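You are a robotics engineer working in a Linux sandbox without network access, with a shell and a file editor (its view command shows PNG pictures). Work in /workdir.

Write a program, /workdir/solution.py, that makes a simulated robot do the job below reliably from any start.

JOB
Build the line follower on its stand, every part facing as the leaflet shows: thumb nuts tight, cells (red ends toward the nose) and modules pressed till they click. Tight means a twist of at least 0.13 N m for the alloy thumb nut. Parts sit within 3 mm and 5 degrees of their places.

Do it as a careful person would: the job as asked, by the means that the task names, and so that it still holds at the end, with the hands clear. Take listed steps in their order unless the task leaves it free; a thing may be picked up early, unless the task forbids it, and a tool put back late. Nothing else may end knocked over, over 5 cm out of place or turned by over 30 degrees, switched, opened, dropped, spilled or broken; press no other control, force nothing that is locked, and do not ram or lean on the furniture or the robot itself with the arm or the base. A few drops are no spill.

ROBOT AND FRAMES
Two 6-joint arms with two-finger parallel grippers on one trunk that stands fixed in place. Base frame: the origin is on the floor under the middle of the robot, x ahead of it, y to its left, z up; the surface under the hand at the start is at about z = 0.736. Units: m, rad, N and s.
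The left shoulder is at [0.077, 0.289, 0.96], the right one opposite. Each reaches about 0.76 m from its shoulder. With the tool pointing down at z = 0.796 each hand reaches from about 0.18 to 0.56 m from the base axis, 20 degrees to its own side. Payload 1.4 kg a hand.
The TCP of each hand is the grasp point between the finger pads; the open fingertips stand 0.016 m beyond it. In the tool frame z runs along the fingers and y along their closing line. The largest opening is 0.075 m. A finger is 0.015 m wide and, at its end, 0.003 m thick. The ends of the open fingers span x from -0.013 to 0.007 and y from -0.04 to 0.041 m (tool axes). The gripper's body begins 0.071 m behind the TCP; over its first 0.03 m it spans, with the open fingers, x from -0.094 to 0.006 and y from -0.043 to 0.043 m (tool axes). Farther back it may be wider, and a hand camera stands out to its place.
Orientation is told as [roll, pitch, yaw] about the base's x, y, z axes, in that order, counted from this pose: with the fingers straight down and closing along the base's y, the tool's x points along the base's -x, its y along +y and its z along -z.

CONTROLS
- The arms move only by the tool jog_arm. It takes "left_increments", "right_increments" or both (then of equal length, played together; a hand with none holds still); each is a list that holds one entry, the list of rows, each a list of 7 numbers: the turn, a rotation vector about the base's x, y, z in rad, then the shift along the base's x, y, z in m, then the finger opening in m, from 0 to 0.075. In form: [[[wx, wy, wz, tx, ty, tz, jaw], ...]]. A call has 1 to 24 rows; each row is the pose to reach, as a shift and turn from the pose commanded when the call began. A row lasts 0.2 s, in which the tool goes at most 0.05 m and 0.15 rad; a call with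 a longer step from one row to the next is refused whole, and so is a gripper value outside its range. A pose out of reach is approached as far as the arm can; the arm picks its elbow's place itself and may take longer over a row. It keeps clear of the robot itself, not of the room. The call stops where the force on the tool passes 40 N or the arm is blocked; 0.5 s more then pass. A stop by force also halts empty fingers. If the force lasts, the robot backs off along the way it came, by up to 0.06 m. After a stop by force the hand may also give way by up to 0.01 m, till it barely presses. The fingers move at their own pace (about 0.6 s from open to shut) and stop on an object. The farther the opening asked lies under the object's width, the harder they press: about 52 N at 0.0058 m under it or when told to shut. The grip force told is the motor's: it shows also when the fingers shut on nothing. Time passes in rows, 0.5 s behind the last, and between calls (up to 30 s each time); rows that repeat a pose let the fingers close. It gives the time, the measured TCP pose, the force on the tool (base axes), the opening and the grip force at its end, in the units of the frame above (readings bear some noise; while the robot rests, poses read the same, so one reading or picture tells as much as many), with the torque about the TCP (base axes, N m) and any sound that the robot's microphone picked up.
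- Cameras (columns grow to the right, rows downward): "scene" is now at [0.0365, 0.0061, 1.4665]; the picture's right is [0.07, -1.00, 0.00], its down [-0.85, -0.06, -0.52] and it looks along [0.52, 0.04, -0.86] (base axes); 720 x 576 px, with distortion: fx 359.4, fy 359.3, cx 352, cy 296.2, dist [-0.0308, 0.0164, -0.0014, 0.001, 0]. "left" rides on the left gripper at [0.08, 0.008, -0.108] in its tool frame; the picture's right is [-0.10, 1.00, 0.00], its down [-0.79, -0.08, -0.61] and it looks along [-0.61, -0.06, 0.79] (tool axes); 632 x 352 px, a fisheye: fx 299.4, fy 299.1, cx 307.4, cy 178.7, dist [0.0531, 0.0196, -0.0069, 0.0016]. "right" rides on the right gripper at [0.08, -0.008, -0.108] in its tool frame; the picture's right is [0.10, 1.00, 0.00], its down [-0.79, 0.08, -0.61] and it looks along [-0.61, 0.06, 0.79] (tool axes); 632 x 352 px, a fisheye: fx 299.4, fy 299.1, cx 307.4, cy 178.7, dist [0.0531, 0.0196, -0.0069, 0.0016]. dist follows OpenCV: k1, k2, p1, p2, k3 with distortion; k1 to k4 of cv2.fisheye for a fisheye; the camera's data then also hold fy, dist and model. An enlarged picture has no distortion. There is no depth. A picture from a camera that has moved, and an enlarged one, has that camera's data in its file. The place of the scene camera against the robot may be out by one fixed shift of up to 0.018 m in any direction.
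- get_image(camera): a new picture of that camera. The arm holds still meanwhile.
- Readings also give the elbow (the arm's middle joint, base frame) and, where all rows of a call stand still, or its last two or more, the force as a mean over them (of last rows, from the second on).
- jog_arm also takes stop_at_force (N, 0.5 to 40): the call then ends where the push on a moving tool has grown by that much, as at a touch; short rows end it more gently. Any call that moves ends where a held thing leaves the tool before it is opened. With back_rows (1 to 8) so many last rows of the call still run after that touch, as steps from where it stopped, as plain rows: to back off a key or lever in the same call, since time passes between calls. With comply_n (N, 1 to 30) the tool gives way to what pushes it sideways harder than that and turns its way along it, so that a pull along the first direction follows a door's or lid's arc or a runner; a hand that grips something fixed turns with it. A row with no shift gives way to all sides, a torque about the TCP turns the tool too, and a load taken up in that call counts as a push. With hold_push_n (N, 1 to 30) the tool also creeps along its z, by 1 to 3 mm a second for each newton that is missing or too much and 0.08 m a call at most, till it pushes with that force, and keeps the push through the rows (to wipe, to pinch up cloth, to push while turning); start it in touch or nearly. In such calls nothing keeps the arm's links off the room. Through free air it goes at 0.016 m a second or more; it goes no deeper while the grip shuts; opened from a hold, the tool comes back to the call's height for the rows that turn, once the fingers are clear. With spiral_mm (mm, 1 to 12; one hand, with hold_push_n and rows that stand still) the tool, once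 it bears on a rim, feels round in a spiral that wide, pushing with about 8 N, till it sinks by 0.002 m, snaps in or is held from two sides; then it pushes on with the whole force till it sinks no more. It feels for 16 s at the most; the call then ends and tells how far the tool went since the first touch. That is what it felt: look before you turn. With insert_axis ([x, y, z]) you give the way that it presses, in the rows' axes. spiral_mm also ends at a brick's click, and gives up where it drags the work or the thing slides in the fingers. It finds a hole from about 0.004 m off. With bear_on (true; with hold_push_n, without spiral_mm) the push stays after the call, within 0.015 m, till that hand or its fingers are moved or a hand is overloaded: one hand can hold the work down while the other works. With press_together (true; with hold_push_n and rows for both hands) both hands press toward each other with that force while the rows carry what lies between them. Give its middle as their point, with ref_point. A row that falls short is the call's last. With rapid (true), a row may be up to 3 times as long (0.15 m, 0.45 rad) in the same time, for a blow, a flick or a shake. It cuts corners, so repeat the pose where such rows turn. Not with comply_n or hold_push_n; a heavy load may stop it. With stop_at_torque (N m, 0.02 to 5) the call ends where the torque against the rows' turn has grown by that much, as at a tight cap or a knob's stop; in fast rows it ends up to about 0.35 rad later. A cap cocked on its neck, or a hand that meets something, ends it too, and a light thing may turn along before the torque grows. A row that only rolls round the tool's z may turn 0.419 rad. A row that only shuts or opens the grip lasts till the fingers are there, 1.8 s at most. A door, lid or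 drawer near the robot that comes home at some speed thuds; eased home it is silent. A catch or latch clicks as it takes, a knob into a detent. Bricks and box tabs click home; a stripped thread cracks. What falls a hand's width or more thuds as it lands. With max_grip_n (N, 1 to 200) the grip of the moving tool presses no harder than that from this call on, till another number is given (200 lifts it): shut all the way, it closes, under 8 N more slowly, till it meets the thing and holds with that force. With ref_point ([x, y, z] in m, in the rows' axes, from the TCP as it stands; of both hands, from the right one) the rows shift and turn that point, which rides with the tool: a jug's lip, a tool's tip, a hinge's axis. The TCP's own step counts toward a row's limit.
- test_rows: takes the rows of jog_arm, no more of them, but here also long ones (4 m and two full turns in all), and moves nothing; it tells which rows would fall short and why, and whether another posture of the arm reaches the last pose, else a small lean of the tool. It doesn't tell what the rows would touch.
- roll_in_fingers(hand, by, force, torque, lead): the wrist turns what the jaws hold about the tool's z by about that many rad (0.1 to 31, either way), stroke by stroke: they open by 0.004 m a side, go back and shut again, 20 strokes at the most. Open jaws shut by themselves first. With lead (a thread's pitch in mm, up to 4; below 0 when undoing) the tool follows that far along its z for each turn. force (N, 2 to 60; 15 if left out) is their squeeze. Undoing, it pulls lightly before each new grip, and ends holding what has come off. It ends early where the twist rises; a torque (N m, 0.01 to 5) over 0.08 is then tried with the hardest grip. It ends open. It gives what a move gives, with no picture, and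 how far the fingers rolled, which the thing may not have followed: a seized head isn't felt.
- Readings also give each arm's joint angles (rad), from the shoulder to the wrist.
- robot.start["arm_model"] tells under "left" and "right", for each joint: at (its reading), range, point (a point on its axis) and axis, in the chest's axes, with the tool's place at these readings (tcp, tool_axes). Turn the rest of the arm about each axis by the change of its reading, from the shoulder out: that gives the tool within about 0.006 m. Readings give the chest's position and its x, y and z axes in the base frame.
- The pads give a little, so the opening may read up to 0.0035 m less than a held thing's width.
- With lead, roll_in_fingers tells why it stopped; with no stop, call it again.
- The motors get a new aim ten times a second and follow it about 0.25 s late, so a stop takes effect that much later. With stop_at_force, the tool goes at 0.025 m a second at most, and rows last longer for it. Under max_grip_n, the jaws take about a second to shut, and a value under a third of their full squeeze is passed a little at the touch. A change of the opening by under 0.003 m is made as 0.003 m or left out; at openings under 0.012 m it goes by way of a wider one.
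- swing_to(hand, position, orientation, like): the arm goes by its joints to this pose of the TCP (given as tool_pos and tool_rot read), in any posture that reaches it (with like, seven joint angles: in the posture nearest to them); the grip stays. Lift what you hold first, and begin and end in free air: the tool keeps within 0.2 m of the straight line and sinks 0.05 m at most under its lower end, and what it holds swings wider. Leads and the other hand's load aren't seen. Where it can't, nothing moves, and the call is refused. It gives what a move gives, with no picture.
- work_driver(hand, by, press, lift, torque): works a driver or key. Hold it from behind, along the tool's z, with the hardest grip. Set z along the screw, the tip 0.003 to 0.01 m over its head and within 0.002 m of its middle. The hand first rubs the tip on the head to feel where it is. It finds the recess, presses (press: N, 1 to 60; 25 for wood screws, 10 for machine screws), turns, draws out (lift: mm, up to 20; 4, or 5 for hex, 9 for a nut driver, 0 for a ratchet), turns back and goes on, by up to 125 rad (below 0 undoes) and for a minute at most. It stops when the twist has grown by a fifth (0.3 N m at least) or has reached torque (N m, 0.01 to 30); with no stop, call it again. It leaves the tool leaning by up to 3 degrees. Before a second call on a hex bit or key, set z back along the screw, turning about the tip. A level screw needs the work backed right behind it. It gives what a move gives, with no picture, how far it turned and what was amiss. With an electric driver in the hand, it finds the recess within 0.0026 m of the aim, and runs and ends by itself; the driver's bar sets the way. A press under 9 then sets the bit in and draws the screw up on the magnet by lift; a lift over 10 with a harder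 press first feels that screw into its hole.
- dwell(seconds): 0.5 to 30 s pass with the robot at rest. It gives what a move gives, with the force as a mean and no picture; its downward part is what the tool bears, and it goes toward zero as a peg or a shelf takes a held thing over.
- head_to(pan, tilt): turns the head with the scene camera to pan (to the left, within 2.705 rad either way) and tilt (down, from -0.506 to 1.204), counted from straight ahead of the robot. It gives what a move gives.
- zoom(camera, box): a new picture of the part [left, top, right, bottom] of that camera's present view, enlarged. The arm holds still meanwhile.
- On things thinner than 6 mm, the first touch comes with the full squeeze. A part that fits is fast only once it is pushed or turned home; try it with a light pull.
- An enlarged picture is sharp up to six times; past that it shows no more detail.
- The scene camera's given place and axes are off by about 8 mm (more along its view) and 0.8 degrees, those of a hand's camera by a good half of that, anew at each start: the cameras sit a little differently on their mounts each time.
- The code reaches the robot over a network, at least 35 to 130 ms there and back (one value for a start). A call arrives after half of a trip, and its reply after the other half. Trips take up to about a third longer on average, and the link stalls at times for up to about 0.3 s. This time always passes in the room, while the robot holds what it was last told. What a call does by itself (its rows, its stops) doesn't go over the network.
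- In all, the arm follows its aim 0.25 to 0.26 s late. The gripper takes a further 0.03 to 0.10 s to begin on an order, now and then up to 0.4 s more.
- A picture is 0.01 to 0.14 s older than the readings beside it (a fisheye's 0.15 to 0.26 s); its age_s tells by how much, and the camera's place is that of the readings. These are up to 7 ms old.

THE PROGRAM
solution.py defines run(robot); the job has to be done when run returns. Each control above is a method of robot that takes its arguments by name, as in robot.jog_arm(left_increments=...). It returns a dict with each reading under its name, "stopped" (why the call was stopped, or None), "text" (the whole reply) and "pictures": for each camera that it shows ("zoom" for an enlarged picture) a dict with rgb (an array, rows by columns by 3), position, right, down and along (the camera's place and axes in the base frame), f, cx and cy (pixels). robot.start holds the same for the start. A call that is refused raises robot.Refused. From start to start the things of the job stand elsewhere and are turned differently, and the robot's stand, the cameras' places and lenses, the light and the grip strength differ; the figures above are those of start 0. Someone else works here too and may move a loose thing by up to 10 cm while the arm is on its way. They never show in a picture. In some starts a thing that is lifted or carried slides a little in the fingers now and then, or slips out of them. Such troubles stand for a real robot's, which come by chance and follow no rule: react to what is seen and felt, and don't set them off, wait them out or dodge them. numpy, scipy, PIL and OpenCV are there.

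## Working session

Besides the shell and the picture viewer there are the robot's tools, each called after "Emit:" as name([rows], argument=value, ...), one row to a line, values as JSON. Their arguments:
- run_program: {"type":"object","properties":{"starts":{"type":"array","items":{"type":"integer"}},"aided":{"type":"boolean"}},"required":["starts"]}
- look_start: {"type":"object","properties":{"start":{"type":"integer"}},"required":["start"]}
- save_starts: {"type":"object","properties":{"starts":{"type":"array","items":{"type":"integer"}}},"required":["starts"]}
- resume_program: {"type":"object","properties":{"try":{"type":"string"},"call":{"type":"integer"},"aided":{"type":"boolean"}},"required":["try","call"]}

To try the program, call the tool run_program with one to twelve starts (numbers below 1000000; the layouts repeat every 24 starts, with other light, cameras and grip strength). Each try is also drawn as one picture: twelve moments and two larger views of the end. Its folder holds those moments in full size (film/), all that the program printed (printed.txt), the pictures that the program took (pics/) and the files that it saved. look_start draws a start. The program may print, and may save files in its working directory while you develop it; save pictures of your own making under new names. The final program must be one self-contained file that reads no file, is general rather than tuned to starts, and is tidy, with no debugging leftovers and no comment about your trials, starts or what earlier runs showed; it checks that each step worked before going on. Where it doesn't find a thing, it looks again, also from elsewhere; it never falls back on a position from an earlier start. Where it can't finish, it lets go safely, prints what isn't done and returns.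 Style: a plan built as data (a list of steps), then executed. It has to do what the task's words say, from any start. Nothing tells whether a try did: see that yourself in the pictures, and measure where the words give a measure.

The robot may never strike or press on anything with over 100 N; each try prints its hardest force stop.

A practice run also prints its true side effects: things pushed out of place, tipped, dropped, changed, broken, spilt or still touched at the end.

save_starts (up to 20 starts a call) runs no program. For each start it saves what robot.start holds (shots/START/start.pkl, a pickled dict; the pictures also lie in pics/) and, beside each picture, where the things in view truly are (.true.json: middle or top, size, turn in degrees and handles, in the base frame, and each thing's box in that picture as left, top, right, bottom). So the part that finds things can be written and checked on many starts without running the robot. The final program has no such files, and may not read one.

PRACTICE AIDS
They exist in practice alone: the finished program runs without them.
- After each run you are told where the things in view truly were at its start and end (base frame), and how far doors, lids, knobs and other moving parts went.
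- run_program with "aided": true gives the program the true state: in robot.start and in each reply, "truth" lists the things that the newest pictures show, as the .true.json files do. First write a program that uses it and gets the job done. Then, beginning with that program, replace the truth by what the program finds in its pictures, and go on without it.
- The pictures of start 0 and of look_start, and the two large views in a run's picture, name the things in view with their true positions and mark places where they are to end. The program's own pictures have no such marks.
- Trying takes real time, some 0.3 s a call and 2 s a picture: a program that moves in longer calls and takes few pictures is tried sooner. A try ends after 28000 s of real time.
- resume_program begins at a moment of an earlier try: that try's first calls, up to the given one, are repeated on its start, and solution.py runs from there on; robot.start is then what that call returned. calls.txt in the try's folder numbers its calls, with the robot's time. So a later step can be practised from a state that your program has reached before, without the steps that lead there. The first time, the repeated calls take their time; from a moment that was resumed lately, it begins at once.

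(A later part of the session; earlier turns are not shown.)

```bash
cd /workdir/dev; cat src/e_arm.py src/f_eye.py src/g_room.py
```

```text
# ----------------------------------------------------------------------------
# An arm: its kinematics, its calibration from pictures and its moves
# ----------------------------------------------------------------------------

TOOL_DOWN = np.diag([-1.0, 1, -1])
LINKS = np.array([[0, 0, 0], [20, 0, 0], [0, 0, 264], [245, 0, 60], [74, 0, 0], [0, 0, 0]]) * MM
JOINT_AXES, JOINT_SIGNS = (2, 1, 1, 1, 2, 0), (1, 1, 1, 1, -1, 1)
WRIST_TO_TOOL = frame(rot_y(np.pi / 2), (0.1663, 0, -0.044))
JOINT_LOW = np.array([-1.6, -1.5, -1.05, -1.5, -1.5, -2.03])
JOINT_HIGH = np.array([1.6, 2.0, 1.4, 1.5, 1.5, 2.03])
LINK_MASSES = np.array([0.15, 1.14, 0.69, 0.46, 0.37, 0.9])
LINK_MIDDLES = np.array([[0, 0, 0], [0, 0, 130], [125, 0, 55], [50, 0, 0], [10, 0, 0], [70, 0, -20]]) * MM
MOTOR_STIFFNESS = np.array([80.0, 80, 80, 10, 10, 10])
FLEX = np.array([0.03, 0.056, 0.035, 0.05, 0.055, 0.04])
AIM_SCATTER = np.array([2.0, 2.8, 4.0, 3.0, 2.6, 2.2]) * 1e-3
GEAR_PLAY = np.array([2.7, 0, 0, 0, 0.7, 0.9]) * 1e-3
OPEN = 0.075


class Trouble(Exception):
    """A step did not go as planned."""


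def link_frames(q):
    """The frames of the six links for joint angles (..., 6), from the arm's foot."""
    frames = [np.eye(4)]
    for k in range(6):
        frames.append(frames[-1] @ frame(rot_axis(JOINT_AXES[k], JOINT_SIGNS[k] * q[..., k]), LINKS[k]))
    return np.stack(frames[1:], axis=-3)


def forward(q):
    return link_frames(q)[..., 5, :, :] @ WRIST_TO_TOOL


def backward(T):
    """Joint angles for tool poses (..., 4, 4); the elbow is held straight where a pose is too far."""
    wrist = T @ inverse(WRIST_TO_TOOL)
    x, y, z = np.moveaxis(wrist[..., :3, 3], -1, 0)
    swing = np.arctan2(y, x)
    hand = rot_z(-swing) @ wrist[..., :3, :3]
    lean = -np.arcsin(np.clip(hand[..., 1, 0], -1, 1))
    pitch = np.arctan2(-hand[..., 2, 0], hand[..., 0, 0])
    rest = rot_z(lean) @ rot_y(-pitch) @ hand
    out, up = np.hypot(x, y) - LINKS[1, 0] - LINKS[4, 0] * np.cos(pitch), z + LINKS[4, 0] * np.sin(pitch)
    upper, fore = LINKS[2, 2], norm(LINKS[3])
    bend = np.arccos(np.clip((out ** 2 + up ** 2 - upper ** 2 - fore ** 2) / (2 * upper * fore), -1, 1))
    shoulder = np.arctan2(out, up) - np.arctan2(fore * np.sin(bend), upper + fore * np.cos(bend))
    elbow = bend - np.arctan2(LINKS[3, 0], LINKS[3, 2])
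    return np.stack([swing, shoulder, elbow, pitch - shoulder - elbow, lean,
                     np.arctan2(rest[..., 2, 1], rest[..., 1, 1])], axis=-1)


def joint_lines(q):
    frames = link_frames(q)
    axes = np.stack([JOINT_SIGNS[k] * frames[..., k, :3, JOINT_AXES[k]] for k in range(6)], axis=-2)
    return frames, axes, frames[..., :3, 3]


def jacobian(q, point):
    """The twist about a point of the hand (rows) for a turn of each joint (columns)."""
    _, axes, origins = joint_lines(q)
    return np.swapaxes(np.concatenate([axes, np.cross(axes, point[..., None, :] - origins)], axis=-1), -1, -2)


def gravity_torques(q):
    frames, axes, origins = joint_lines(q)
    middles = (frames[..., :3, :3] @ LINK_MIDDLES[:, :, None])[..., 0] + origins
    carried = np.cumsum(LINK_MASSES[::-1])[::-1, None]
    moments = np.flip(np.cumsum(np.flip(middles * LINK_MASSES[:, None], -2), axis=-2), -2) - carried * origins
    return np.sum(np.cross(moments, [0, 0, -9.81]) * axes, axis=-1)


def read_pose(reply, hand):
    turn = Rotation.from_euler("xyz", reply[hand + "_tool_rot"]).as_matrix()
    return frame(turn @ TOOL_DOWN, reply[hand + "_tool_pos"])


def camera_pose(picture):
    left, _, right = np.linalg.svd(np.c_[picture["right"], picture["down"], picture["along"]])
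    return frame(left @ right, picture["position"])


class Calibration:
    """Where a hand truly is, in the board's frame, at given motor readings.

    The unknowns are the pose of the arm's foot, offsets of the joints, their give under
    gravity and the seat of the tool. What the newest picture adds is trusted near where it was taken.
    """

    SPREAD = np.r_[0.01, 0.01, 0.03, 0.02, 0.02, 0.02, 0.02, 0.05, 0.07, 0.1, 0.04, 0.05,
                   1e-4, 0.002, 0.004, 0.015, 0.015, 0.01, 0.01, 0.01, 0.01, 0.0015, 0.0015, 0.0015]
    UNEXPLAINED = np.r_[0.002, 0.002, 0.002, 0.0008, 0.0008, 0.0006]

    def __init__(self, foot):
        self.first_foot = foot
        self.sightings = []
        self.covariance = np.diag(self.SPREAD ** 2)
        self.latest = (np.zeros(6), np.zeros(6))
        self.adopt(np.zeros(24))

    def adopt(self, values):
        self.values = values
        self.foot = moved(self.first_foot, values[:6])
        self.seat = moved(np.eye(4), values[18:])

    def slack(self, q):
        return self.values[6:12] + self.values[12:18] * gravity_torques(q)

    def modelled(self, q):
        return self.foot @ forward(q + self.slack(q)) @ self.seat

    def local(self, q):
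        where, residual = self.latest
        return residual * np.exp(-np.sum((q - where) ** 2) / 0.4 ** 2)

    def pose(self, q):
        return moved(self.modelled(q), self.local(q))

    def rough_joints(self, T):
        true = backward(inverse(self.foot) @ T @ inverse(self.seat))
        return true - self.slack(true - self.values[6:12])

    def joints(self, T):
        q = self.rough_joints(T)
        for _ in range(2):
            true = backward(inverse(self.foot) @ moved(T, -self.local(q)) @ inverse(self.seat))
            q = true - self.slack(q)
        return q

    def jacobian(self, q, point):
        J = jacobian(q + self.slack(q), apply(inverse(self.foot), point))
        return np.kron(np.eye(2), self.foot[:3, :3]) @ J

    def slopes(self, q):
        """The twist of the tool for a change of each unknown."""
        T = self.modelled(q)
        J = self.jacobian(q, T[:3, 3])
        return np.c_[carry_twist(self.foot[:3, 3], T[:3, 3]), J, J * gravity_torques(q), np.kron(np.eye(2), T[:3, :3])]

    def doubt(self, q):
        """The covariance of the tool's pose."""
        slopes = self.slopes(q)
        return slopes @ self.covariance @ slopes.T + np.diag(self.UNEXPLAINED ** 2)

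    def learn(self, q, pose, covariance):
        self.sightings = [s for s in self.sightings if norm(s[0] - q) > 0.08][-39:]
        self.sightings.append((q, pose, np.linalg.inv(covariance + np.diag(self.UNEXPLAINED ** 2))))
        for _ in range(3 if len(self.sightings) < 4 else 1):
            normal, pull = np.diag(self.SPREAD ** -2), -self.values / self.SPREAD ** 2
            for where, seen, weight in self.sightings:
                slopes, miss = self.slopes(where), difference(seen, self.modelled(where))
                weight = weight / max(1.0, miss @ weight @ miss / 25) ** (len(self.sightings) > 5)
                normal += slopes.T @ weight @ slopes
                pull += slopes.T @ weight @ miss
            self.covariance = np.linalg.inv(normal)
            self.adopt(self.values + self.covariance @ pull)
        self.latest = (q, difference(pose, self.modelled(q)))


class Friction:
    """How far each motor's aim has to lead its joint: a fixed part, a part that grows with the load, and a sag."""

    SPREAD = np.array([0.0025, 0.025, 0.035])

    def __init__(self):
        self.values = np.c_[np.array([5.5, 6, 5.5, 9, 10, 10]) * 1e-3, np.full(6, 0.145), np.full(6, 0.035)]
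        self.covariance = np.tile(np.diag(self.SPREAD ** 2), (6, 1, 1))

    @staticmethod
    def terms(q, direction):
        torque = gravity_torques(q) / MOTOR_STIFFNESS
        return np.stack([direction, direction * np.abs(torque), -torque], axis=-1)

    def lead(self, q, direction):
        return np.sum(self.terms(q, direction) * self.values, axis=-1)

    def learn(self, q, direction, short):
        """Take in by how much the joints that had a direction fell short."""
        terms = self.terms(q, direction) * np.abs(direction)[:, None]
        self.covariance += 0.06 * (np.diag(self.SPREAD ** 2) - self.covariance)
        linked = np.einsum("jab,jb->ja", self.covariance, terms)
        gain = linked / (np.sum(linked * terms, axis=1) + AIM_SCATTER ** 2)[:, None]
        self.covariance -= gain[:, :, None] * linked[:, None]
        self.values = np.clip(self.values + gain * np.clip(short, -0.008, 0.008)[:, None], [0, 0.05, -0.15], [0.02, 0.25, 0.2])


class Arm:
    """Moves are planned in joint angles; each joint's aim leads it by its friction and its play."""

    def __init__(self, robot, hand, board):
        self.robot, self.hand = robot, hand
        self.side = 1 if hand == "left" else -1
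        self.stand = shift(0.06, 0.3 * self.side, 0.96)
        self.calibration = Calibration(inverse(board) @ self.stand)
        self.friction, self.weight = Friction(), 0.0
        self.jaw, self.clicks = OPEN, 0
        self.q = self.aim = self.motors = backward(inverse(self.stand) @ read_pose(robot.start, hand))
        self.take(robot.start)

    def take_pose(self, reading):
        """The links follow the motors once the give and the play of the gears are used up."""
        self.motors = backward(inverse(self.stand) @ reading)
        driven = self.motors - FLEX * (self.aim - self.motors)
        self.q = np.clip(self.q, driven - GEAR_PLAY, driven + GEAR_PLAY)

    def take(self, reply):
        """Take in the readings of a reply."""
        if reply.get("stopped"):
            self.aim = backward(inverse(self.stand) @ read_pose(reply, self.hand))
        self.take_pose(read_pose(reply, self.hand))
        self.listen(reply)
        self.rested = False
        self.gap = reply[self.hand + "_finger_gap"]
        self.twist = reply[self.hand + "_wrist_torque"][2]
        self.force, self.reply = self.calibration.foot[:3, :3] @ reply[self.hand + "_ft_force"], {k: v for k, v in reply.items() if k != 'pictures'}  #D

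    def listen(self, reply):
        sounds = " ".join(line for line in reply.get("text", "").splitlines() if "heard" in line)
        self.clicks += sounds.count("snap") + sounds.count("click")
        if sounds or reply.get('stopped'): say('SOUND', sounds, reply.get('stopped'))  #D

    @property
    def pose(self):
        return self.calibration.pose(self.q)

    def joints(self, T):
        return self.calibration.joints(T)

    def aim_for(self, q, direction):
        """The aims that bring the joints to these angles from a direction, or let them rest there."""
        carrying = self.weight * jacobian(q, forward(q)[..., :3, 3])[..., 5, :] / MOTOR_STIFFNESS
        return q + direction * GEAR_PLAY + self.friction.lead(q, direction) + carrying

    def send(self, aims, jaws=None, **options):
        """Play joint aims, one a row, with more rows put in where a step is too long."""
        jaws = [self.jaw] * len(aims) if jaws is None else jaws
        limit = np.array([0.14, 0.046]) * (3 if options.get("rapid") else 1)
        rows, last = [], self.aim
        for aim, jaw in zip(aims, jaws):
            count = 1
            while True:
                steps = np.linspace(last, aim, count + 1)
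                poses = forward(steps)
                if np.all(np.linalg.norm(difference(poses[1:], poses[:-1]).reshape(-1, 2, 3), axis=2) < limit):
                    break
                count += 1
            rows += [(step, jaw) for step in steps[1:]]
            last = aim
        for first in range(0, len(rows), 24):
            batch = rows[first:first + 24]
            start = forward(self.aim)
            increments = [[*difference(forward(aim), start).tolist(), float(jaw)] for aim, jaw in batch]
            reply = self.robot.jog_arm(**{self.hand + "_increments": [increments]}, **options)
            if "out of reach" in reply["text"]:
                reply["stopped"] = reply["stopped"] or "out of reach"
            self.aim, self.jaw = batch[-1]
            self.take(reply)
            if reply["stopped"]:
                break
        return reply

    def aims_along(self, start, path):
        directions = np.clip(np.diff(np.vstack([start, path]), axis=0) / 1e-3, -1, 1)
        return self.aim_for(np.array(path), directions), directions

    def follow(self, path, **options):
        """Lead the joints through a path of joint angles, one a row, and learn their friction."""
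        start = self.q
        aims, directions = self.aims_along(start, path)
        reply = self.send([*aims, aims[-1]], **options)
        if not reply["stopped"]:
            steady = (np.abs(directions[-2:].mean(0)) == 1) & (np.abs(path[-1] - start) > 0.005)
            slow = len(path) > 2 and np.abs(path[-1] - path[-3]).max() < 0.04
            self.friction.learn(self.q, directions[-1] * steady * slow, path[-1] - self.q)
        return reply

    def line(self, T, step=0.02):
        """Joint angles along the straight way to a pose."""
        start = self.pose
        twist = difference(T, start)
        count = int(max(norm(twist[3:]) / step, norm(twist[:3]) / 0.12)) + 1
        return [self.joints(between(start, T, (k + 1) / count)) for k in range(count)]

    def approach(self, T):
        """Go straight to a pose, ever more slowly."""
        start = self.pose
        length = max(norm(T[:3, 3] - start[:3, 3]), 0.002)
        left = [gap / length for gap in (0.06, 0.045, 0.03, 0.018, 0.009, 0.004, 0.0015, 0) if gap < 0.85 * length]
        return self.follow([self.joints(between(T, start, share)) for share in left])

    def nudge(self, miss, point, gauge):
        """Make up a small twist about a point with those joints that do it most surely."""
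        J, miss = gauge @ self.calibration.jacobian(self.q, point), gauge @ miss
        best = (np.inf, np.zeros(6))
        for chosen in itertools.product((0, 1), repeat=6):
            used = J * chosen
            turn = np.linalg.solve(used.T @ used + np.eye(6) / 0.05 ** 2, used.T @ miss)
            cost = np.sum((used @ turn - miss) ** 2) + 0.5 * np.sum((used * AIM_SCATTER) ** 2)
            best = min(best, (cost, turn), key=lambda item: item[0])
        start, direction = self.q, np.sign(best[1])
        meant = start + np.clip(best[1], -0.05, 0.05) - 0.3 * direction * AIM_SCATTER
        self.send([self.aim_for(meant, direction)] * 2)
        stuck = (self.q - start) * direction < 0.3 * np.abs(best[1])
        self.friction.learn(self.q, direction, meant + stuck * direction * AIM_SCATTER - self.q)
        say('    nudge', best[1] / MM, (self.q - start) / MM)  #D

    def settle(self, T, point, gauge, tries=4):
        """Nudge the tool to a pose; the gauge turns a twist about a point into multiples of what is allowed."""
        for _ in range(tries):
            miss = twist_of(T @ inverse(self.pose), point)
            if np.abs(gauge @ miss).max() < 1:
                break
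            self.nudge(miss, point, gauge)

    def loaded(self, q, point, wrench):
        """What is to be added to the aims so that the tool bears on a point with this torque and force."""
        return self.calibration.jacobian(q, point).T @ wrench / MOTOR_STIFFNESS

    def heading(self, twist, point):
        """The way in which each joint turns for a twist; joints that hardly turn count for less."""
        return np.clip(2 * np.linalg.solve(self.calibration.jacobian(self.q, point), twist), -1, 1)

    def bear_down(self, point, forces):
        """Press down on a point with each of these forces for a row."""
        heading = self.heading(np.r_[0, 0, 0, -UP], point)
        return self.send([self.aim_for(self.q, heading * min(1, force / 2))
                          + self.loaded(self.q, point, np.r_[0, 0, 0, -force * UP]) for force in forces])

    def grip(self, opening):
        """Move the fingers and let the joints rest."""
        return self.send([self.aim_for(self.q, np.zeros(6))] * 2, [opening] * 2)
# ----------------------------------------------------------------------------
# Finding the board, and a hand with its camera
# ----------------------------------------------------------------------------

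BOARD_HEIGHT = 0.75
SETTLING = 0.4


def find_board(picture):
    """The pose of the board in the base frame, from a picture of the scene camera, and how well it fits."""
    camera = camera_pose(picture)
    ahead = frame(rot_z(-90 * DEG), (0.52, 0, BOARD_HEIGHT))
    view = View(picture, inverse(ahead) @ camera)
    bodies = [(BENCH, np.eye(4)), (CHASSIS, np.eye(4))] + [(SOLIDS[kind], pose) for kind, pose in RESTS]
    pixels = view.project(np.mgrid[-0.5:0.5:45j, -0.2:0.38:26j, 0:0:1j].reshape(3, -1).T)
    depth, colour, owner = trace(view, bodies, pixels)
    points = apply(view.pose, view.rays(pixels) * depth[:, None])[owner >= 0]
    emphasis = np.array([0.35, 1, 1], np.float32)
    expected = tones(colour[owner >= 0] ** 2, 110) * emphasis
    expected -= expected.mean(0)
    image = tones(view.smooth(view.f / 200), view.level) * emphasis
    guesses = []
    for yaw in np.arange(-30, 31, 2.5) * DEG:
        places = np.mgrid[-0.3:0.3:41j, -0.15:0.15:21j, 0:0:1j].reshape(3, -1).T
        at = view.project(points @ rot_z(yaw).T + places[:, None]).astype(np.float32)
        shown = view.inside(at)[..., None]
        seen = cv2.remap(image, at, None, cv2.INTER_NEAREST)
        seen = (seen - np.sum(seen * shown, axis=1, keepdims=True) / (shown.sum(1, keepdims=True) + 1)) * shown
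        score = np.sum(seen * expected, axis=(1, 2)) / np.sqrt(np.sum(seen ** 2, axis=(1, 2)) + 1e-6)
        guesses.append((score.max(), frame(rot_z(yaw), places[score.argmax()])))
    prior = stiffness(np.array([1, 1, 5]) * DEG, 0.02)
    fits = []
    for _, guess in sorted(guesses, key=lambda item: -item[0])[:3]:
        fit = fit_edges([view], shifted(bodies, guess), [], guess[:3, 3], prior,
                        (0.03 * view.f, 0.015 * view.f, 5, 3))
        fits.append((fit.match, ahead @ fit.motion @ guess))
    match, board = max(fits, key=lambda item: item[0])
    return frame(rot_z(np.arctan2(board[1, 0], board[0, 0])), (*board[:2, 3], BOARD_HEIGHT)), match


def fit_fingers(view, opening, prior):
    """Correct the pose of a view, given in the tool's frame, by the fingers that it shows."""
    fingers, scale, fits = gripper(opening), view.f / 500, []
    for nearer in (0, 7, -7, 14, -14):
        start = shift(*(-nearer * MM * view.pose[:3, 2]))
        for _, turn in search_shift(view, [(fingers, start)], [], 50 * scale, count=2):
            fits.append(fit_edges([view], [(fingers, np.eye(4))], [], view.pose[:3, 3], prior,
                                  (24 * scale, 16 * scale, 8 * scale, 4, 3), turn @ start, spacing=4))
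        if max(fit.match for fit in fits) > 0.75:
            break
    return max(fits, key=lambda fit: fit.match)


class Hand(Arm):
    """An arm with its camera and with what it holds."""

    def __init__(self, robot, hand, board):
        super().__init__(robot, hand, board)
        lens = robot.start["pictures"][hand]
        self.focal = np.array([[lens["f"], 0, lens["cx"]], [0, lens["fy"], lens["cy"]], [0, 0, 1]])
        self.distortion = np.array(lens["dist"], float)
        self.frame_size = np.array(lens["rgb"].shape[1::-1])
        self.told_mount = inverse(read_pose(robot.start, hand)) @ camera_pose(lens)
        self.mount = self.told_mount
        self.held, self.width, self.match = None, 0.0, 1.0
        self.hold = self.first_hold = np.eye(4)

    @property
    def load(self):
        """The pose of the held part."""
        return self.pose @ self.hold

    @property
    def empty(self):
        return self.gap < self.width - 0.0055

    def give_up(self):
        """The part that was held, with its last pose."""
        part, self.held, self.weight = self.held, None, 0.0
        part.pose = self.load
        return part

    def send(self, aims, jaws=None, **options):
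        reply = super().send(aims, jaws, **options)
        if self.held and self.empty:
            raise Trouble(f"the {self.held.kind} slipped out of the fingers")
        return reply

    @property
    def camera(self):
        return self.pose @ self.mount

    def picture(self, direction, half):
        """An enlarged picture round a direction of the camera, with this tangent of half its angle."""
        middle = direction[:2] / max(direction[2], 0.02)
        ends = cv2.fisheye.distortPoints(np.array([[middle - (half, 0), middle, middle + (half, 0)]]),
                                         self.focal, self.distortion)[0]
        box = np.clip([[ends[0, 0], ends[1, 1] - 10], [ends[2, 0], ends[1, 1] + 10]],
                      [(0, 0), (40, 20)], self.frame_size - [(40, 20), (0, 0)])
        if not self.rested:
            time.sleep(SETTLING)
            self.rested = True
        reply = self.robot.zoom(camera=self.hand, box=box.ravel().tolist())
        keep(self, reply)  #D
        picture = reply["pictures"]["zoom"]
        self.listen(reply)
        self.take_pose(camera_pose(picture) @ inverse(self.told_mount))
        return picture

    def view(self, point, width):
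        """A view of at least this width round a point."""
        direction = apply(inverse(self.camera), point)
        beyond = max(0.0, np.arctan2(abs(direction[1]), direction[2]) - 0.52)
        half = np.tan(min(beyond + np.arctan(width / 2 / norm(direction)), 0.92))
        return View(self.picture(direction, max(half, 0.2)), self.camera)

    def bodies(self, tool=None):
        tool = self.pose if tool is None else tool
        return [(gripper(self.gap), tool)] + ([(self.held.solid, tool @ self.hold)] if self.held else [])

    def learn_mount(self):
        """Find where the camera sits on the hand from pictures of the fingers."""
        prior = stiffness(0.7 * DEG, 5 * MM)
        for opening, half in ((OPEN, 0.55), (0.02, 0.4)):
            if abs(self.gap - opening) > 0.002:
                self.grip(opening)
            picture = self.picture(apply(inverse(self.mount), np.array([0, 0, -0.008])), half)
            fit = fit_fingers(View(picture, self.mount), self.gap, prior)
            if fit.match < 0.55:
                raise Trouble(f"the {self.hand} camera does not show its fingers")
            self.mount, prior = inverse(fit.motion) @ self.mount, fit.certainty / 4

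    def orient(self, view, landmarks, others):
        """Correct a view's pose, and the arm's calibration, by things whose places are known."""
        pivot, doubt = self.pose[:3, 3], self.calibration.doubt(self.q)
        spread = np.sqrt(np.diag(doubt))
        reach = view.f * (norm(spread[:3]) + norm(spread[3:]) / view.pose[2, 3])
        prior = np.linalg.inv(4 * doubt)

        def fitted(start, first):
            return fit_edges([view], landmarks, shifted(others, start) + self.bodies(), pivot, prior,
                             (first, 0.45 * first, 4, 3)[int(first < 12):], start, spacing=8)

        fits = [fitted(np.eye(4), np.clip(1.5 * reach, 10, 24))]
        if reach > 14 or fits[0].match < 0.55:
            variances, turns = np.linalg.eigh(doubt[:3, :3])
            steps = (doubt[:, :3] @ turns / np.sqrt(variances)).T[1:]
            rolls, guesses = np.linspace(-0.12, 0.12, 7) if reach > 0.05 * view.f else (-0.02, 0, 0.02), []
            for counts in itertools.product(*[range(-2, 3) if norm(step[:3]) > 0.03 else [0] for step in steps]):
                start = motion(counts @ steps, pivot)
                found = search_shift(view, shifted(landmarks, start), shifted(others, start) + self.bodies(),
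                                     np.clip(3 * reach, 40, 80), rolls, count=3)
                guesses += [(score, turn @ start) for score, turn in found]
            fits += [fitted(guess, 20) for _, guess in sorted(guesses, key=lambda guess: -guess[0])[:4]]
        fit = max(fits, key=lambda fit: fit.match)
        view.oriented = fit.match > 0.45 and fit.support > (12 if reach < 0.05 * view.f else 120)
        if view.oriented:
            view.pose = inverse(fit.motion) @ view.pose
            others = others + self.bodies(view.pose @ inverse(self.mount))
            fit = fit_edges([view], landmarks, others, pivot, prior / 4, (3,), spacing=6)
            view.pose = inverse(fit.motion) @ view.pose
            self.calibration.learn(self.q, view.pose @ inverse(self.mount), 4 * np.linalg.inv(fit.certainty))
        return fit
# ----------------------------------------------------------------------------
# Keeping clear: a map of heights, and the bulk of a hand and its arm
# ----------------------------------------------------------------------------

WALLS = Solid([block(0, 440, 1400, 120, -12, 1200, "white", edges=False),
               *[block(660 * side, 0, 100, 1200, -12, 1200, "white", edges=False) for side in SIDES]])
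PLINTH = Solid([block(-100, 0, 500, 920, 0, 895, "black", edges=False)])


class Terrain:
    """The heights of bodies on a grid of one millimetre."""

    CORNER, CELLS = np.array([-0.7, -0.6]), np.array([1400, 1050])

    def __init__(self, bodies, ground=None):
        heights = np.full(self.CELLS, TABLE, np.float32) if ground is None else ground.widened(0).copy()
        for solid, pose in bodies:
            cells = (apply(pose, solid.corners)[:, :2] - self.CORNER) / MM
            normals = solid.planes[:, :3] @ pose[:3, :3].T + [0, 0, 1e-9]
            offsets = solid.planes[:, 3] + normals @ pose[:3, 3] + 0.3 * MM * np.hypot(*normals.T[:2])
            for k in range(len(solid.pieces)):
                own = cells[solid.corner_at[k]:solid.corner_at[k + 1]]
                low, high = (np.clip(end, 0, self.CELLS).astype(int) for end in (own.min(0), own.max(0) + 2))
                x, y = np.ogrid[low[0]:high[0], low[1]:high[1]]
                x, y, top, bottom = x * MM + self.CORNER[0], y * MM + self.CORNER[1], np.inf, -np.inf
                for face in range(solid.plane_at[k], solid.plane_at[k + 1]):
                    level = (offsets[face] - normals[face, 0] * x - normals[face, 1] * y) / normals[face, 2]
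                    if normals[face, 2] > 0:
                        top = np.minimum(top, level)
                    else:
                        bottom = np.maximum(bottom, level)
                patch = heights[low[0]:high[0], low[1]:high[1]]
                patch[:] = np.maximum(patch, np.where(top >= bottom, top, TABLE))
        self.maps = {0: heights}

    def widened(self, spread):
        """The map with every body grown sideways by so many millimetres."""
        if spread not in self.maps:
            shape = cv2.MORPH_ELLIPSE if 1 < spread < 8 else cv2.MORPH_RECT
            self.maps[spread] = cv2.dilate(self.maps[0], cv2.getStructuringElement(shape, (2 * spread + 1,) * 2))
        return self.maps[spread]

    def height(self, points, spread=0):
        x, y = (np.clip((points[..., k] - self.CORNER[k]) / MM + 0.5, 0, self.CELLS[k] - 1).astype(int) for k in (0, 1))
        return self.widened(spread)[x, y]

    def clearance(self, points, spread=0):
        """How far the lowest of some points (..., n, 3) stays above the map."""
        return np.min(points[..., 2] - self.height(points, spread), axis=-1)


def finger_points(levels, across):
    """Points on the inner and the outer face of both fingers when they are shut."""
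    sections = np.array(FINGER[::-1])
    points = []
    for z in levels:
        x0, x1, y0, y1 = (np.interp(z, sections[:, 0], sections[:, k]) for k in range(1, 5))
        points += [(x, side * max(y, 0.01), z) for x in np.linspace(x0, x1, across) for y in (y0, y1) for side in SIDES]
    return np.array(points) * MM


def skin(solid, spacing):
    """Points spread over the corners and the long edges of a solid's pieces."""
    points = []
    for piece in solid.pieces:
        first, second = np.split(piece.corners, 2)
        for start, end in ((first, second), (first, np.roll(first, 1, 0)), (second, np.roll(second, 1, 0))):
            count = int(np.linalg.norm(end - start, axis=1).max() / spacing) + 2
            points.append(np.linspace(start, end, count).reshape(-1, 3))
    points = np.vstack(points)
    spread = points[np.unique(np.round(points / (0.7 * spacing)), axis=0, return_index=True)[1]]
    return np.vstack([solid.corners[ConvexHull(solid.corners).vertices], spread])


FINGERTIPS = finger_points((16, 14.7, 10.5, 6, 1, -5), 4)
FINGER_ROOTS = finger_points((-12, -20, -28, -38, -48, -56, -63), 5)
HAND_BODY = MM * np.array([(x, y, z) for x in np.linspace(-90, 6, 7) for y in np.linspace(-46, 46, 7) for z in (-69, -100)
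                           if x in (-90, 6) or abs(y) == 46 or z == -69]
                          + [(x, y, z) for x, z in ((40, -100), (68, -103), (88, -94), (106, -118), (88, -140))
                             for y in (-24, -8, 8, 24)])
ARM_RADIUS = 40


def opened(points, opening):
    """Points of the fingers at one opening, or at each of several."""
    return points + np.multiply.outer(np.asarray(opening) / 2, np.sign(points) * [0, 1, 0])


def arm_spine(calibration, q):
    """The middles of balls that fill an arm from its elbow to its hand's motor."""
    frames = calibration.foot @ link_frames(q + calibration.values[6:12])
    joints = frames[..., :3, 3]
    forearm = [apply(frames[..., 2, :, :], np.array([x, 0, 0.06])) for x in np.linspace(0, 0.245, 6)]
    hand = [apply(frames[..., 5, :, :], np.array([x, 0, 0])) for x in (0, 0.035)]
    return np.stack([joints[..., 2, :], *forearm, (joints[..., 3, :] + joints[..., 4, :]) / 2, *hand], axis=-2)


def strain(q, leeway=0.0):
    """How near joint angles come to their ends and the elbow to being straight: 0 is easy, 1 too much."""
    room = np.minimum(q - JOINT_LOW, JOINT_HIGH - q) - 0.06 + leeway * np.array([0.8, 0.8, 2, 0.8, 0.8, 0.8])
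    return np.clip(1 - room / np.array([0.1, 0.1, 0.35, 0.15, 0.3, 0.12]), 0, 1).max(-1)
```

```bash
cd /workdir/dev; cat src/g_sight.py src/h_world.py src/i_search.py
```

```text
# ----------------------------------------------------------------------------
# Noticing things on the bench and telling what they are
# ----------------------------------------------------------------------------

MAIN_COLOURS = {"drive unit": "yellow", "clamp bar": "red", "deck": "white", "cell": "green", "buzzer": "orange",
                "driver": "red", "controller": "blue", "range sensor": "teal", "line sensor": "purple"}


def within_reach(points):
    """Whether places belong to that part of the bench where things may lie."""
    x, y = np.abs(points[..., 0]), points[..., 1]
    return (x < 0.59) & (y > -0.35) & (y < np.where(x > 0.225, 0.29, 0.16))


class Novelty:
    """How a picture, at a coarser scale, differs from the known bodies in it."""

    def __init__(self, view, bodies, scale, window):
        self.view, self.scale = view, scale
        small = cv2.resize(view.smooth(0.3 * scale), None, fx=1 / scale, fy=1 / scale, interpolation=cv2.INTER_AREA)
        self.shape = small.shape[:2]
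        self.pixels = (np.indices(self.shape)[::-1].transpose(1, 2, 0) + 0.5) * scale - 0.5
        depth, colour, owner = trace(view, bodies, self.pixels.reshape(-1, 2))
        self.points = apply(view.pose, view.rays(self.pixels.reshape(-1, 2)) * depth[:, None]).reshape(small.shape)
        self.depth, self.owner = depth.reshape(self.shape), owner.reshape(self.shape)
        self.expected = tones(colour ** 2, 110).reshape(small.shape)
        self.bare, change = np.zeros(self.shape, bool), tones(small, view.level) - self.expected
        lighting = np.zeros_like(change) + np.median(change[self.owner >= 0], axis=0)
        for level in (0, TABLE):
            flat = ((np.abs(self.points[..., 2] - level) < 0.1 * MM) & (self.owner == 0)).astype(np.uint8)
            inner = cv2.erode(flat, np.ones((3, 3))) > 0
            if inner.sum() > 60:
                self.bare |= inner
                lighting[flat > 0] = self.background(change, inner, window)[flat > 0]
        self.change = change - lighting
        self.surprise = self.oddness(self.change)

    @staticmethod
    def oddness(change):
        """Shadows make a surface darker, and hardly change its hue."""
        light = change[..., 0] / np.where(change[..., 0] > 0, 0.06, 0.16)
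        return np.sqrt(light ** 2 + np.sum(change[..., 1:] ** 2, axis=-1) / (0.035 + 0.1 * np.abs(change[..., 0])) ** 2)

    def background(self, change, mask, window):
        smooth = np.zeros_like(change) + np.median(change[mask], axis=0)
        for width, tolerance in ((2 * window, 6), (window, 3), (window, 2)):
            weight = (mask / (1 + (self.oddness(change - smooth) / tolerance) ** 4)).astype(np.float32)[..., None]
            blurred = cv2.GaussianBlur(np.dstack([(change - smooth) * weight, weight]), (0, 0), width)
            smooth += blurred[..., :3] / (blurred[..., 3:] + 0.02)
        return smooth

    def spots(self):
        """The middles of the patches on the bare bench that stand out, the plainest first."""
        odd = self.bare & (self.surprise > 2.2) & within_reach(self.points)
        odd = cv2.morphologyEx(odd.astype(np.uint8), cv2.MORPH_CLOSE, np.ones((3, 3)))
        count, labels = cv2.connectedComponents(odd)
        area = (self.depth * self.scale / self.view.f / MM) ** 2
        found = []
        for label in range(1, count):
            patch = labels == label
            weight = np.sum(area[patch] * np.minimum(self.surprise[patch], 6))
            floor = self.points[patch].mean(0)
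            if weight > 150 and patch.sum() > 3 and norm(floor - self.view.pose[:3, 3]) < 0.45:
                found.append((weight, self.view.on_level(self.pixels[patch].mean(0), floor[2] + 0.007)[0]))
        return sorted(found, key=lambda item: -item[0])

    def evidence(self, at, colours):
        """For places (rows, columns) of the picture, how much better some colours explain them than the bench does."""
        change = self.change[at]
        meant = tones(colours ** 2, 110) - self.expected[at]
        miss = (change - meant) / np.array([0.4, 0.14, 0.14])
        miss[..., 1:] /= 1 + 1.2 * np.linalg.norm(meant[..., 1:], axis=-1, keepdims=True)
        plain = np.where(self.bare[at], self.surprise[at], np.minimum(self.surprise[at] / 3, 2.5))
        return np.log((1 + np.minimum(plain, 8) ** 2 / 2) / (2 + np.minimum(np.sum(miss ** 2, axis=-1), 40)))

    def score(self, solid, pose, reach=0):
        """The evidence for a body at the best of its shifts by some pixels, its area (mm2), and that shift."""
        at = (self.view.project(apply(pose, solid.corners)) + 0.5) / self.scale
        low, high = (np.clip(end, 0, self.shape[::-1]).astype(int) for end in (at.min(0), at.max(0) + 1))
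        places = np.mgrid[low[1]:high[1], low[0]:high[0]].reshape(2, -1)
        depth, colour, owner = trace(self.view, [(solid, pose)], self.pixels[tuple(places)])
        shown = (owner == 0) & (depth < self.depth[tuple(places)] + 0.004)
        if not shown.any():
            return -np.inf, 0.0, np.zeros(2)
        steps = np.mgrid[-reach:reach + 1, -reach:reach + 1].reshape(2, -1, 1)
        at = np.clip(places[:, None, shown] + steps, 0, np.array(self.shape)[:, None, None] - 1)
        totals = self.evidence(tuple(at), colour[shown]).sum(1)
        area = (depth[shown].mean() * self.scale / self.view.f / MM) ** 2
        return area * totals.max(), area * shown.sum(), steps[::-1, totals.argmax(), 0] * self.scale


@cache
def outer_points(kind):
    return skin(SOLIDS[kind], 0.005)


def lying(kind, R, place, terrain):
    """The pose of a part, turned so, that rests on the terrain with its middle over a place."""
    pose = frame(R, np.r_[place[:2], 0] - R @ SOLIDS[kind].middle)
    return shift(z=-terrain.clearance(apply(pose, outer_points(kind)))) @ pose


def on_sight_line(kind, R, view, pixel, terrain):
    """Likewise, with its middle seen at a pixel."""
    eye, points = view.pose[:3, 3], (outer_points(kind) - SOLIDS[kind].middle) @ R.T
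    ray = (view.on_level(pixel, 0)[0] - eye) / -eye[2]
    low, high = TABLE, min(0.11, eye[2] - 0.02)
    for count in (25, 25):
        heights = np.linspace(high, low, count)
        free = terrain.clearance(points + (eye + np.outer(heights - eye[2], ray))[:, None]) > 0
        last = count - 1 - np.argmax(free[::-1])
        high, low = heights[last], heights[min(last + 1, count - 1)]
    return frame(R, eye + (high - eye[2]) * ray - R @ SOLIDS[kind].middle)


def likely_turns(kind, place, terrain):
    """The turns in which a part may lie at a place; at a step it may lean down it."""
    ring = rot_z(np.arange(16) * np.pi / 8)[:, :, 0]
    heights = terrain.height(place + ring * 0.8 * norm(SOLIDS[kind].high - SOLIDS[kind].middle))
    leans = [np.eye(3)]
    if np.ptp(heights) > 0.004:
        uphill = unit((heights - heights.mean()) @ ring + 1e-9)
        leans += [rot(np.cross(uphill, UP) * angle * DEG) for angle in (13, 27, 40)]
    turns = []
    for R, _ in stances(kind):
        same = sum(norm(R @ S[:3, :3] @ R.T @ UP - UP) < 0.01 for S in SYMMETRIES[kind])
        turns += [lean @ rot_z(yaw) @ R for yaw in np.arange(0, 2 * np.pi / same - 0.01, 15 * DEG) for lean in leans]
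    return turns


@dataclass
class Finding:
    kind: str
    pose: np.ndarray
    evidence: float
    area: float
    match: float

    @property
    def worth(self):
        return self.evidence * (0.3 + self.match) if self.evidence > 0 else self.evidence

    @property
    def sound(self):
        return self.match > 0.45 and self.evidence > 0.25 * self.area


def examine(novelty, others, kind, pose, terrain):
    """Fit a part that lies on the terrain to a picture, beginning at a guess of its pose."""
    solid, view = SOLIDS[kind], novelty.view
    per_mm = view.f * MM / norm(pose[:3, 3] - view.pose[:3, 3])
    for reaches in ((max(2.4 * per_mm, 9), 7), (6, 3)):
        flat = np.ptp(terrain.height(apply(pose, outer_points(kind)))) < MM
        downs = [(S[:3, :3] @ R[2]) for R, _ in stances(kind) for S in SYMMETRIES[kind]]
        level = flat and np.max(downs @ pose[2, :3]) > np.cos(6 * DEG)
        prior = stiffness(np.array([0.15, 0.15, 8] if level else [5, 5, 8]) * DEG, np.array([3, 3, 0.15 if level else 0.4]) * MM)
        pose = on_sight_line(kind, pose[:3, :3], view, view.project(apply(pose, solid.middle)), terrain)
        fit = fit_edges([view], [(solid, pose)], others, apply(pose, solid.middle), prior, reaches, spacing=4)
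        pose = fit.motion @ pose
    return Finding(kind, pose, *novelty.score(solid, pose)[:2], fit.match)


def strip_gap(view, pose, others):
    """How much lighter the middle of a buzzer's base looks than its corners, on its x faces and its y faces.

    The gap between its two strips shows on the y faces; a face that is not seen gives 0.
    """
    eye = apply(inverse(pose), view.pose[:3, 3]) - [0, 0, 0.004]
    tone = tones(view.smooth(1.2), view.level)[..., 0]
    contrasts = []
    for axis in (0, 1):
        points = np.zeros((3, 3, 4, 3))
        points[..., axis] = 6.5 * np.sign(eye[axis])
        points[..., 1 - axis] = np.add.outer([-5.4, 0, 5.4], [-0.4, 0, 0.4])[..., None]
        points[..., 2] = [1.2, 1.8, 2.4, 3]
        points = apply(pose, points.reshape(-1, 3) * MM)
        pixels = view.project(points)
        hidden = trace(view, others + [(SOLIDS["buzzer"], pose)], pixels)[0] < apply(inverse(view.pose), points)[:, 2] - 0.003
        if abs(unit(eye)[axis]) < 0.4 or hidden.any() or not view.inside(pixels).all():
            contrasts.append(0.0)
        else:
            left, middle, right = cv2.remap(tone, pixels[None].astype(np.float32), None, cv2.INTER_LINEAR).reshape(3, -1).mean(1)
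            contrasts.append(middle - min(left, right) + 1e-6)
    return contrasts


def identify(novelty, others, place, kinds, terrain):
    """What lies near a place in a close view: the findings, the best first."""
    view, guesses = novelty.view, []
    seen_at = np.linalg.norm(novelty.pixels - view.project(place), axis=2) * norm(place - view.pose[:3, 3]) / view.f
    for kind in kinds:
        solid = SOLIDS[kind]
        near = np.nonzero(seen_at < norm(solid.high - solid.middle) + 0.006)
        colours = np.array([COLOURS[piece.colour] for piece in solid.pieces], float)
        gains = novelty.evidence(near, np.vstack([colours, 0.6 * colours])[:, None]).max(0).clip(0)
        main = np.array(COLOURS[MAIN_COLOURS.get(kind, "steel")], float)
        if gains.sum() < 10 or kind in MAIN_COLOURS and novelty.evidence(near, 0.8 * main).clip(0).sum() < 0.1 * gains.sum():
            continue
        pixel = np.average(novelty.pixels[near], axis=0, weights=gains)
        for R in likely_turns(kind, view.on_level(pixel, place[2])[0], terrain):
            pose = on_sight_line(kind, R, view, pixel, terrain)
            score, _, step = novelty.score(solid, pose, 2)
            guesses.append((score, kind, R, pixel + step))
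    chosen = []
    for _, kind, R, pixel in sorted(guesses, key=lambda guess: -guess[0])[:40]:
        if len(chosen) < 8 and not any(kind == other[0] and norm(R - other[1]) < 0.45 for other in chosen):
            pixel = pixel + novelty.score(SOLIDS[kind], on_sight_line(kind, R, view, pixel, terrain), 3)[2]
            chosen.append((kind, R, on_sight_line(kind, R, view, pixel, terrain)))
    return sorted((examine(novelty, others, kind, pose, terrain) for kind, _, pose in chosen), key=lambda f: -f.worth)
# ----------------------------------------------------------------------------
# What is known of the bench, and getting about above it
# ----------------------------------------------------------------------------

FOLDED = np.array([0.3, -0.5, 0.2, 1.4, 0, 0])
STRAY_HEIGHT = 0.02


@dataclass(eq=False)
class Part:
    kind: str
    pose: np.ndarray
    fitted: bool = False
    on_rest: bool = False

    @property
    def solid(self):
        return SOLIDS[self.kind]

    @property
    def body(self):
        return self.solid, self.pose

    @property
    def middle(self):
        return apply(self.pose, self.solid.middle)


class Workshop:
    """The two hands and the parts that lie about or are fitted; a held part belongs to its hand."""

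    def __init__(self, robot):
        self.robot = robot
        board, match = find_board(robot.zoom(camera="scene", box=[0, 0, 720, 576])["pictures"]["zoom"])
        say('board', match, '')  #D
        self.hands = [Hand(robot, name, board) for name in ("left", "right")]
        self.fixtures = [(BENCH, np.eye(4)), (CHASSIS, np.eye(4))]
        self.room = [(WALLS, np.eye(4)), (PLINTH, inverse(board))]
        self.ground = Terrain(self.fixtures + self.room)
        self.parts = [Part(kind, pose, on_rest=True) for kind, pose in RESTS]
        self.lost = [Part(kind, None) for kind in LOOSE]
        globals()['SHOP'] = self  #D

    def landmarks(self, without=None):
        return self.fixtures + [part.body for part in self.parts if (part.fitted or part.on_rest) and part is not without]

    def clutter(self, without=None):
        return [part.body for part in self.parts if not (part.fitted or part.on_rest) and part is not without]

    def look(self, hand, point, width):
        """A view round a point, with its camera's pose corrected by the landmarks in it."""
        view = hand.view(point, width)
        before = hand.pose  #D
        fit = hand.orient(view, self.landmarks(), self.clutter() + self.room)
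        say('  look', fit.match, int(fit.support), fmt(difference(hand.pose, before)))  #D
        if not hand.held: snap('look', view, self.landmarks(), self.clutter() + hand.bodies())  #D
        return view

    def terrain(self, without=None):
        return Terrain([part.body for part in self.parts if part is not without], self.ground)

    def other(self, hand):
        return self.hands[hand is self.hands[0]]

    def folded(self, hand):
        return FOLDED * [hand.side, 1, 1, 1, 1, 1]

    def headroom(self, hand, q, terrain):
        """How far a hand, its load and its arm stay from everything, with margins fit for travel."""
        calibration, other = hand.calibration, self.other(hand)
        tool, spine = calibration.modelled(q), arm_spine(calibration, q)
        points = [opened(FINGERTIPS[::3], hand.jaw), opened(FINGER_ROOTS[::3], hand.jaw), HAND_BODY[::2]]
        if hand.held:
            points.append(apply(hand.hold, skin(hand.held.solid, 0.015)))
        points = apply(tool, np.vstack(points))
        theirs = np.vstack([arm_spine(other.calibration, other.q), apply(other.pose, [[0, 0, -0.02], [0.08, 0, -0.11]])])
        ours = np.concatenate([spine, points[..., ::12, :]], axis=-2)
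        apart = np.linalg.norm(ours[..., None, :] - theirs, axis=-1).min((-1, -2)) - 0.11
        return np.minimum.reduce([terrain.clearance(points, 14), points[..., 2].min(-1) - STRAY_HEIGHT, apart,
                                  terrain.clearance(spine, ARM_RADIUS + 10) - ARM_RADIUS * MM])

    def way_up(self, hand, q, terrain):
        """Joint angles, from these straight up until the hand is above its surroundings."""
        pose = hand.calibration.pose(q)
        path = np.array([q] + [hand.joints(shift(z=0.015 * k) @ pose) for k in range(1, 7)])
        possible = np.all((path > JOINT_LOW - [0, 0, 0.1, 0, 0, 0]) & (path < JOINT_HIGH), axis=1)
        path = path[:1 + np.cumprod(possible[1:]).sum()]
        return list(path[:1 + np.argmax(np.minimum(self.headroom(hand, path, terrain), 0.008) - 1e-4 * np.arange(len(path)))])

    def route(self, hand, start, end, terrain):
        """The shortest clear one of many arched ways between two postures, as a function of the share gone."""
        random = np.random.default_rng(0)
        lift = np.linalg.lstsq(jacobian((start + end) / 2, forward((start + end) / 2)[:3, 3])[3:, :4], UP, rcond=0.05)[0]
        bulges = [np.r_[lift * height, 0, 0] for height in np.arange(0, 0.2, 0.02)]
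        bulges += [(self.folded(hand) - (start + end) / 2) * random.random() * [0, 1, 1, 1, 1, 0]
                   + random.normal(0, 0.15, 6) for _ in range(200)]

        def way(bulge, shares):
            arch = np.sqrt(np.sin(np.pi * np.clip(shares, 0, 1))) * np.minimum(1, 8 * np.minimum(shares, 1 - shares))
            return start + np.outer(shares, end - start) + np.outer(arch, bulge)

        first, last = (self.headroom(hand, q, terrain) for q in (start, end))
        for bulge in sorted(bulges, key=norm):
            q = way(bulge, np.linspace(0, 1, 41))
            at = forward(q)[:, :3, 3]
            needed = np.minimum.reduce([first + 0.2 * np.linalg.norm(at - at[0], axis=1), np.full(len(q), 0.02),
                                        last + 0.2 * np.linalg.norm(at - at[-1], axis=1)]) - 0.003
            allowed = (np.all(q > np.minimum.reduce([JOINT_LOW, start, end]) - 1e-6)
                       and np.all(q < np.maximum.reduce([JOINT_HIGH, start, end]) + 1e-6))
            if allowed and np.all(self.headroom(hand, q, terrain) > needed):
                return partial(way, bulge)
        raise Trouble(f"the {hand.hand} hand finds no clear way")

    def travel(self, hand, q):
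        """Take a hand to a posture: up out of any nook, over, and down into the new one."""
        other = self.other(hand)
        if norm(other.q - self.folded(other)) > 0.3 and norm(q - self.folded(hand)) > 0.3:
            self.travel(other, self.folded(other))
        terrain = self.terrain()
        near = difference(hand.calibration.pose(q), hand.pose)
        if norm(near[3:5]) < 0.004 and norm(near[:3]) < 0.06:
            path = hand.line(hand.calibration.pose(q), 0.012)
        else:
            up, down = self.way_up(hand, hand.q, terrain), self.way_up(hand, q, terrain)[::-1]
            way = self.route(hand, up[-1], down[0], terrain)
            shares = np.linspace(0, 1, 101)
            poses = forward(way(shares))
            steps = np.linalg.norm(difference(poses[1:], poses[:-1]).reshape(-1, 2, 3), axis=2) / [0.3, 0.06]
            gone = np.r_[0, np.cumsum(steps.max(1) + 1e-6)]
            eased = (1 - np.cos(np.linspace(0, np.pi, int(1.3 * gone[-1]) + 4)[1:])) / 2
            path = [*up[1:], *way(np.interp(eased * gone[-1], gone, shares)), *down[len(down) == 1:]]
        reply = hand.follow(path, rapid=True)
        say('  travel', hand.hand, len(path), 'to', hand.pose[:3, 3] / MM, 'miss', fmt(difference(hand.pose, hand.calibration.pose(q))), reply['stopped'])  #D
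        if reply["stopped"]:
            raise Trouble(f"the {hand.hand} hand was stopped on its way: {reply['stopped']}")

    def viewpoint(self, point, distance, hands, slant=0.0, shun=()):
        """A hand and a posture whose camera looks down on a point, from another side than the shunned places."""
        turns = np.array([rot_z(azimuth) @ rot_x(np.pi - tilt) @ rot_z(roll) @ rot_x(-0.42)
                          for azimuth in np.arange(12) * np.pi / 6 for tilt in np.radians([8, 20, 32, 44])
                          for roll in np.arange(12) * np.pi / 6])
        sights = turns @ rot_x(0.42)[:, 2]
        cameras = frame(turns, point - distance * sights)
        terrain, choices = self.terrain(), []
        for hand in hands:
            q = hand.calibration.rough_joints(cameras @ inverse(hand.mount))
            cost = 3 * np.abs(np.arccos(-sights[:, 2]) - slant) + 0.15 * np.abs(q - hand.q).max(1) + strain(q)
            for place in shun:
                cost += 2 * np.exp(-np.sum((sights - unit(point - place)) ** 2, axis=1) / 0.4 ** 2)
            margin = 0.015 + 3 * np.sqrt(hand.calibration.doubt(hand.q)[5, 5])
            good = np.flatnonzero(strain(q) < 1)
            good = good[self.headroom(hand, q[good], terrain) > min(margin, 0.06)]
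            choices += [(cost[k], hand, q[k]) for k in good]
        if not choices:
            raise Trouble("no camera can be brought to look there")
        return min(choices, key=lambda choice: choice[0])[1:]
# ----------------------------------------------------------------------------
# Searching for parts
# ----------------------------------------------------------------------------

SEARCH_GRID = np.mgrid[-0.58:0.585:0.01, -0.34:0.285:0.01, 0:0.005:0.01][..., 0].transpose(1, 2, 0)
SURVEY_DISTANCE = 0.29


def study(shop, hand, place, kinds, width, part=None):
    """Take a close view of a place and tell what lies there; a known part is first tried where it should be."""
    view = hand.view(place, width)
    others = shop.landmarks(part) + [known.body for known in shop.parts if known is not part and not known.fitted
                                     and not known.on_rest] + hand.bodies()
    scale = max(2, round(view.f * MM / norm(place - view.pose[:3, 3])))
    novelty, terrain = Novelty(view, others, scale, 15), shop.terrain(part)
    findings = [] if part is None else [examine(novelty, others, part.kind, part.pose, terrain)]
    if part is None or not (part.on_rest and findings[0].match > 0.55):
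        findings += identify(novelty, others, place, kinds, terrain)
    best = max(findings, key=lambda found: found.worth * (1.06 if part and found is findings[0] else 1), default=None)
    say('study', place / MM, [(f.kind[:4], int(np.degrees(np.arccos(np.clip(f.pose[2, 2], -1, 1)))), int(f.evidence), int(f.area), round(float(f.match), 2)) for f in ([best] + findings[:3] if best else [])])  #D
    snap('study', view, [(SOLIDS[best.kind], best.pose)] if best else others, others)  #D
    if best is None or not best.sound:
        return None, view
    if best.kind == "buzzer":
        best.pose = turned_buzzer(view, best.pose, others)[0]
    return best, view


def turned_buzzer(view, pose, others):
    """A buzzer looks alike after a quarter turn but for its strips: its true pose, and whether this view tells."""
    across, along = strip_gap(view, pose, others)
    say('strips', across, along)  #D
    wrong = across > along + 0.06 if across else 0 != along < 0.04
    return (pose @ frame(rot_z(np.pi / 2)) if wrong else pose), bool(across or along)


def take_stock(shop, hand, view):
    """Find lost parts among the things that stand out in a wide view; gives the cells of the search grid it covers."""
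    novelty = Novelty(view, shop.landmarks() + shop.clutter() + shop.room + hand.bodies(), 2, 8)

    def in_sight(points):
        x, y, z = np.moveaxis(apply(inverse(view.pose), points), -1, 0)
        return (np.abs(x) < 0.85 * z) & (y > -1.4 * z) & (np.linalg.norm(points - view.pose[:3, 3], axis=-1) < 0.42)

    for _, spot in novelty.spots()[:16]:
        known = any(np.min(np.linalg.norm(apply(part.pose, outer_points(part.kind))[:, :2] - spot[:2], axis=1)) < 0.012
                    for part in shop.parts)
        if not shop.lost or known or not in_sight(spot):
            continue
        kinds = {part.kind for part in shop.lost + shop.parts if not (part.fitted or part.on_rest)}
        found, _ = study(shop, hand, spot, sorted(kinds), 0.2 if "deck" in kinds else 0.1)
        for part in [part for part in shop.lost if found and part.kind == found.kind][:1]:
            part.pose = found.pose
            shop.lost.remove(part)
            shop.parts.append(part)
    open_ground = cv2.erode((novelty.depth > 0.15).astype(np.uint8), np.ones((9, 9))) > 0
    pixels = view.project(SEARCH_GRID + [0, 0, 0.005])
    at = tuple(np.clip(pixels / 2, 0, np.array(novelty.shape[::-1]) - 1).astype(int).T[::-1].transpose(0, 2, 1))
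    unhidden = np.linalg.norm(novelty.points[at] - SEARCH_GRID, axis=-1) < 0.03
    return view.inside(pixels, 10) & open_ground[at] & unhidden & in_sight(SEARCH_GRID)


def survey(shop, hand, q, point):
    hand.jaw = 0.015
    shop.travel(hand, q)
    view = shop.look(hand, point, 0.66)
    if not view.oriented and len(hand.calibration.sightings) < 3:
        return np.zeros(SEARCH_GRID.shape[:2], bool)
    return take_stock(shop, hand, view)


def search(shop, first_views=()):
    """Look, from ever new places, where lost parts are likeliest to be, until all are found."""
    free = within_reach(SEARCH_GRID) & (Terrain([], shop.ground).height(SEARCH_GRID) < 0.01)
    x, y = SEARCH_GRID[..., 0], SEARCH_GRID[..., 1]
    hope = np.where((np.abs(x) < 0.51) & (y > -0.29) & (y < 0.18), 1.0, 0.15)
    for part in shop.lost:
        if part.pose is not None:
            hope += 20 * np.exp(-np.sum((SEARCH_GRID - part.middle)[..., :2] ** 2, axis=-1) / 0.11 ** 2)
    hope, cameras = hope * free, []
    for hand, point in first_views:
        hope[survey(shop, hand, shop.viewpoint(point, SURVEY_DISTANCE, [hand])[1], point)] *= 0.05
    for turn in range(16):
        if not shop.lost:
            return
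        point = SEARCH_GRID[np.unravel_index(np.argmax(cv2.GaussianBlur(hope, (0, 0), 5) * free), hope.shape)]
        hope *= 1 - 0.5 * np.exp(-np.sum((SEARCH_GRID - point) ** 2, axis=-1) / 0.06 ** 2)
        try:
            hand, q = shop.viewpoint(point, SURVEY_DISTANCE - 0.05 * (turn > 5), shop.hands, 0.4 * (turn > 5), cameras)
        except Trouble:
            continue
        hope[survey(shop, hand, q, point)] *= 0.05
        cameras = cameras[-3:] + [hand.camera[:3, 3]]
    if shop.lost:
        raise Trouble("not found: " + ", ".join(part.kind for part in shop.lost))


def lose(shop, part):
    if part in shop.parts:
        shop.parts.remove(part)
    part.on_rest = part.fitted = False
    shop.lost.append(part)


def check_on(shop, hand, part):
    """Look at a part that a hand hovers over; it counts as lost if it is not there."""
    wide = shop.look(hand, part.middle, 0.4)
    found, view = study(shop, hand, part.middle, [part.kind], norm(part.solid.high - part.solid.low) + 0.05, part)
    if not found:
        lose(shop, part)
        take_stock(shop, hand, wide)
        raise Trouble(f"the {part.kind} is no longer where it was")
    part.pose = found.pose
```

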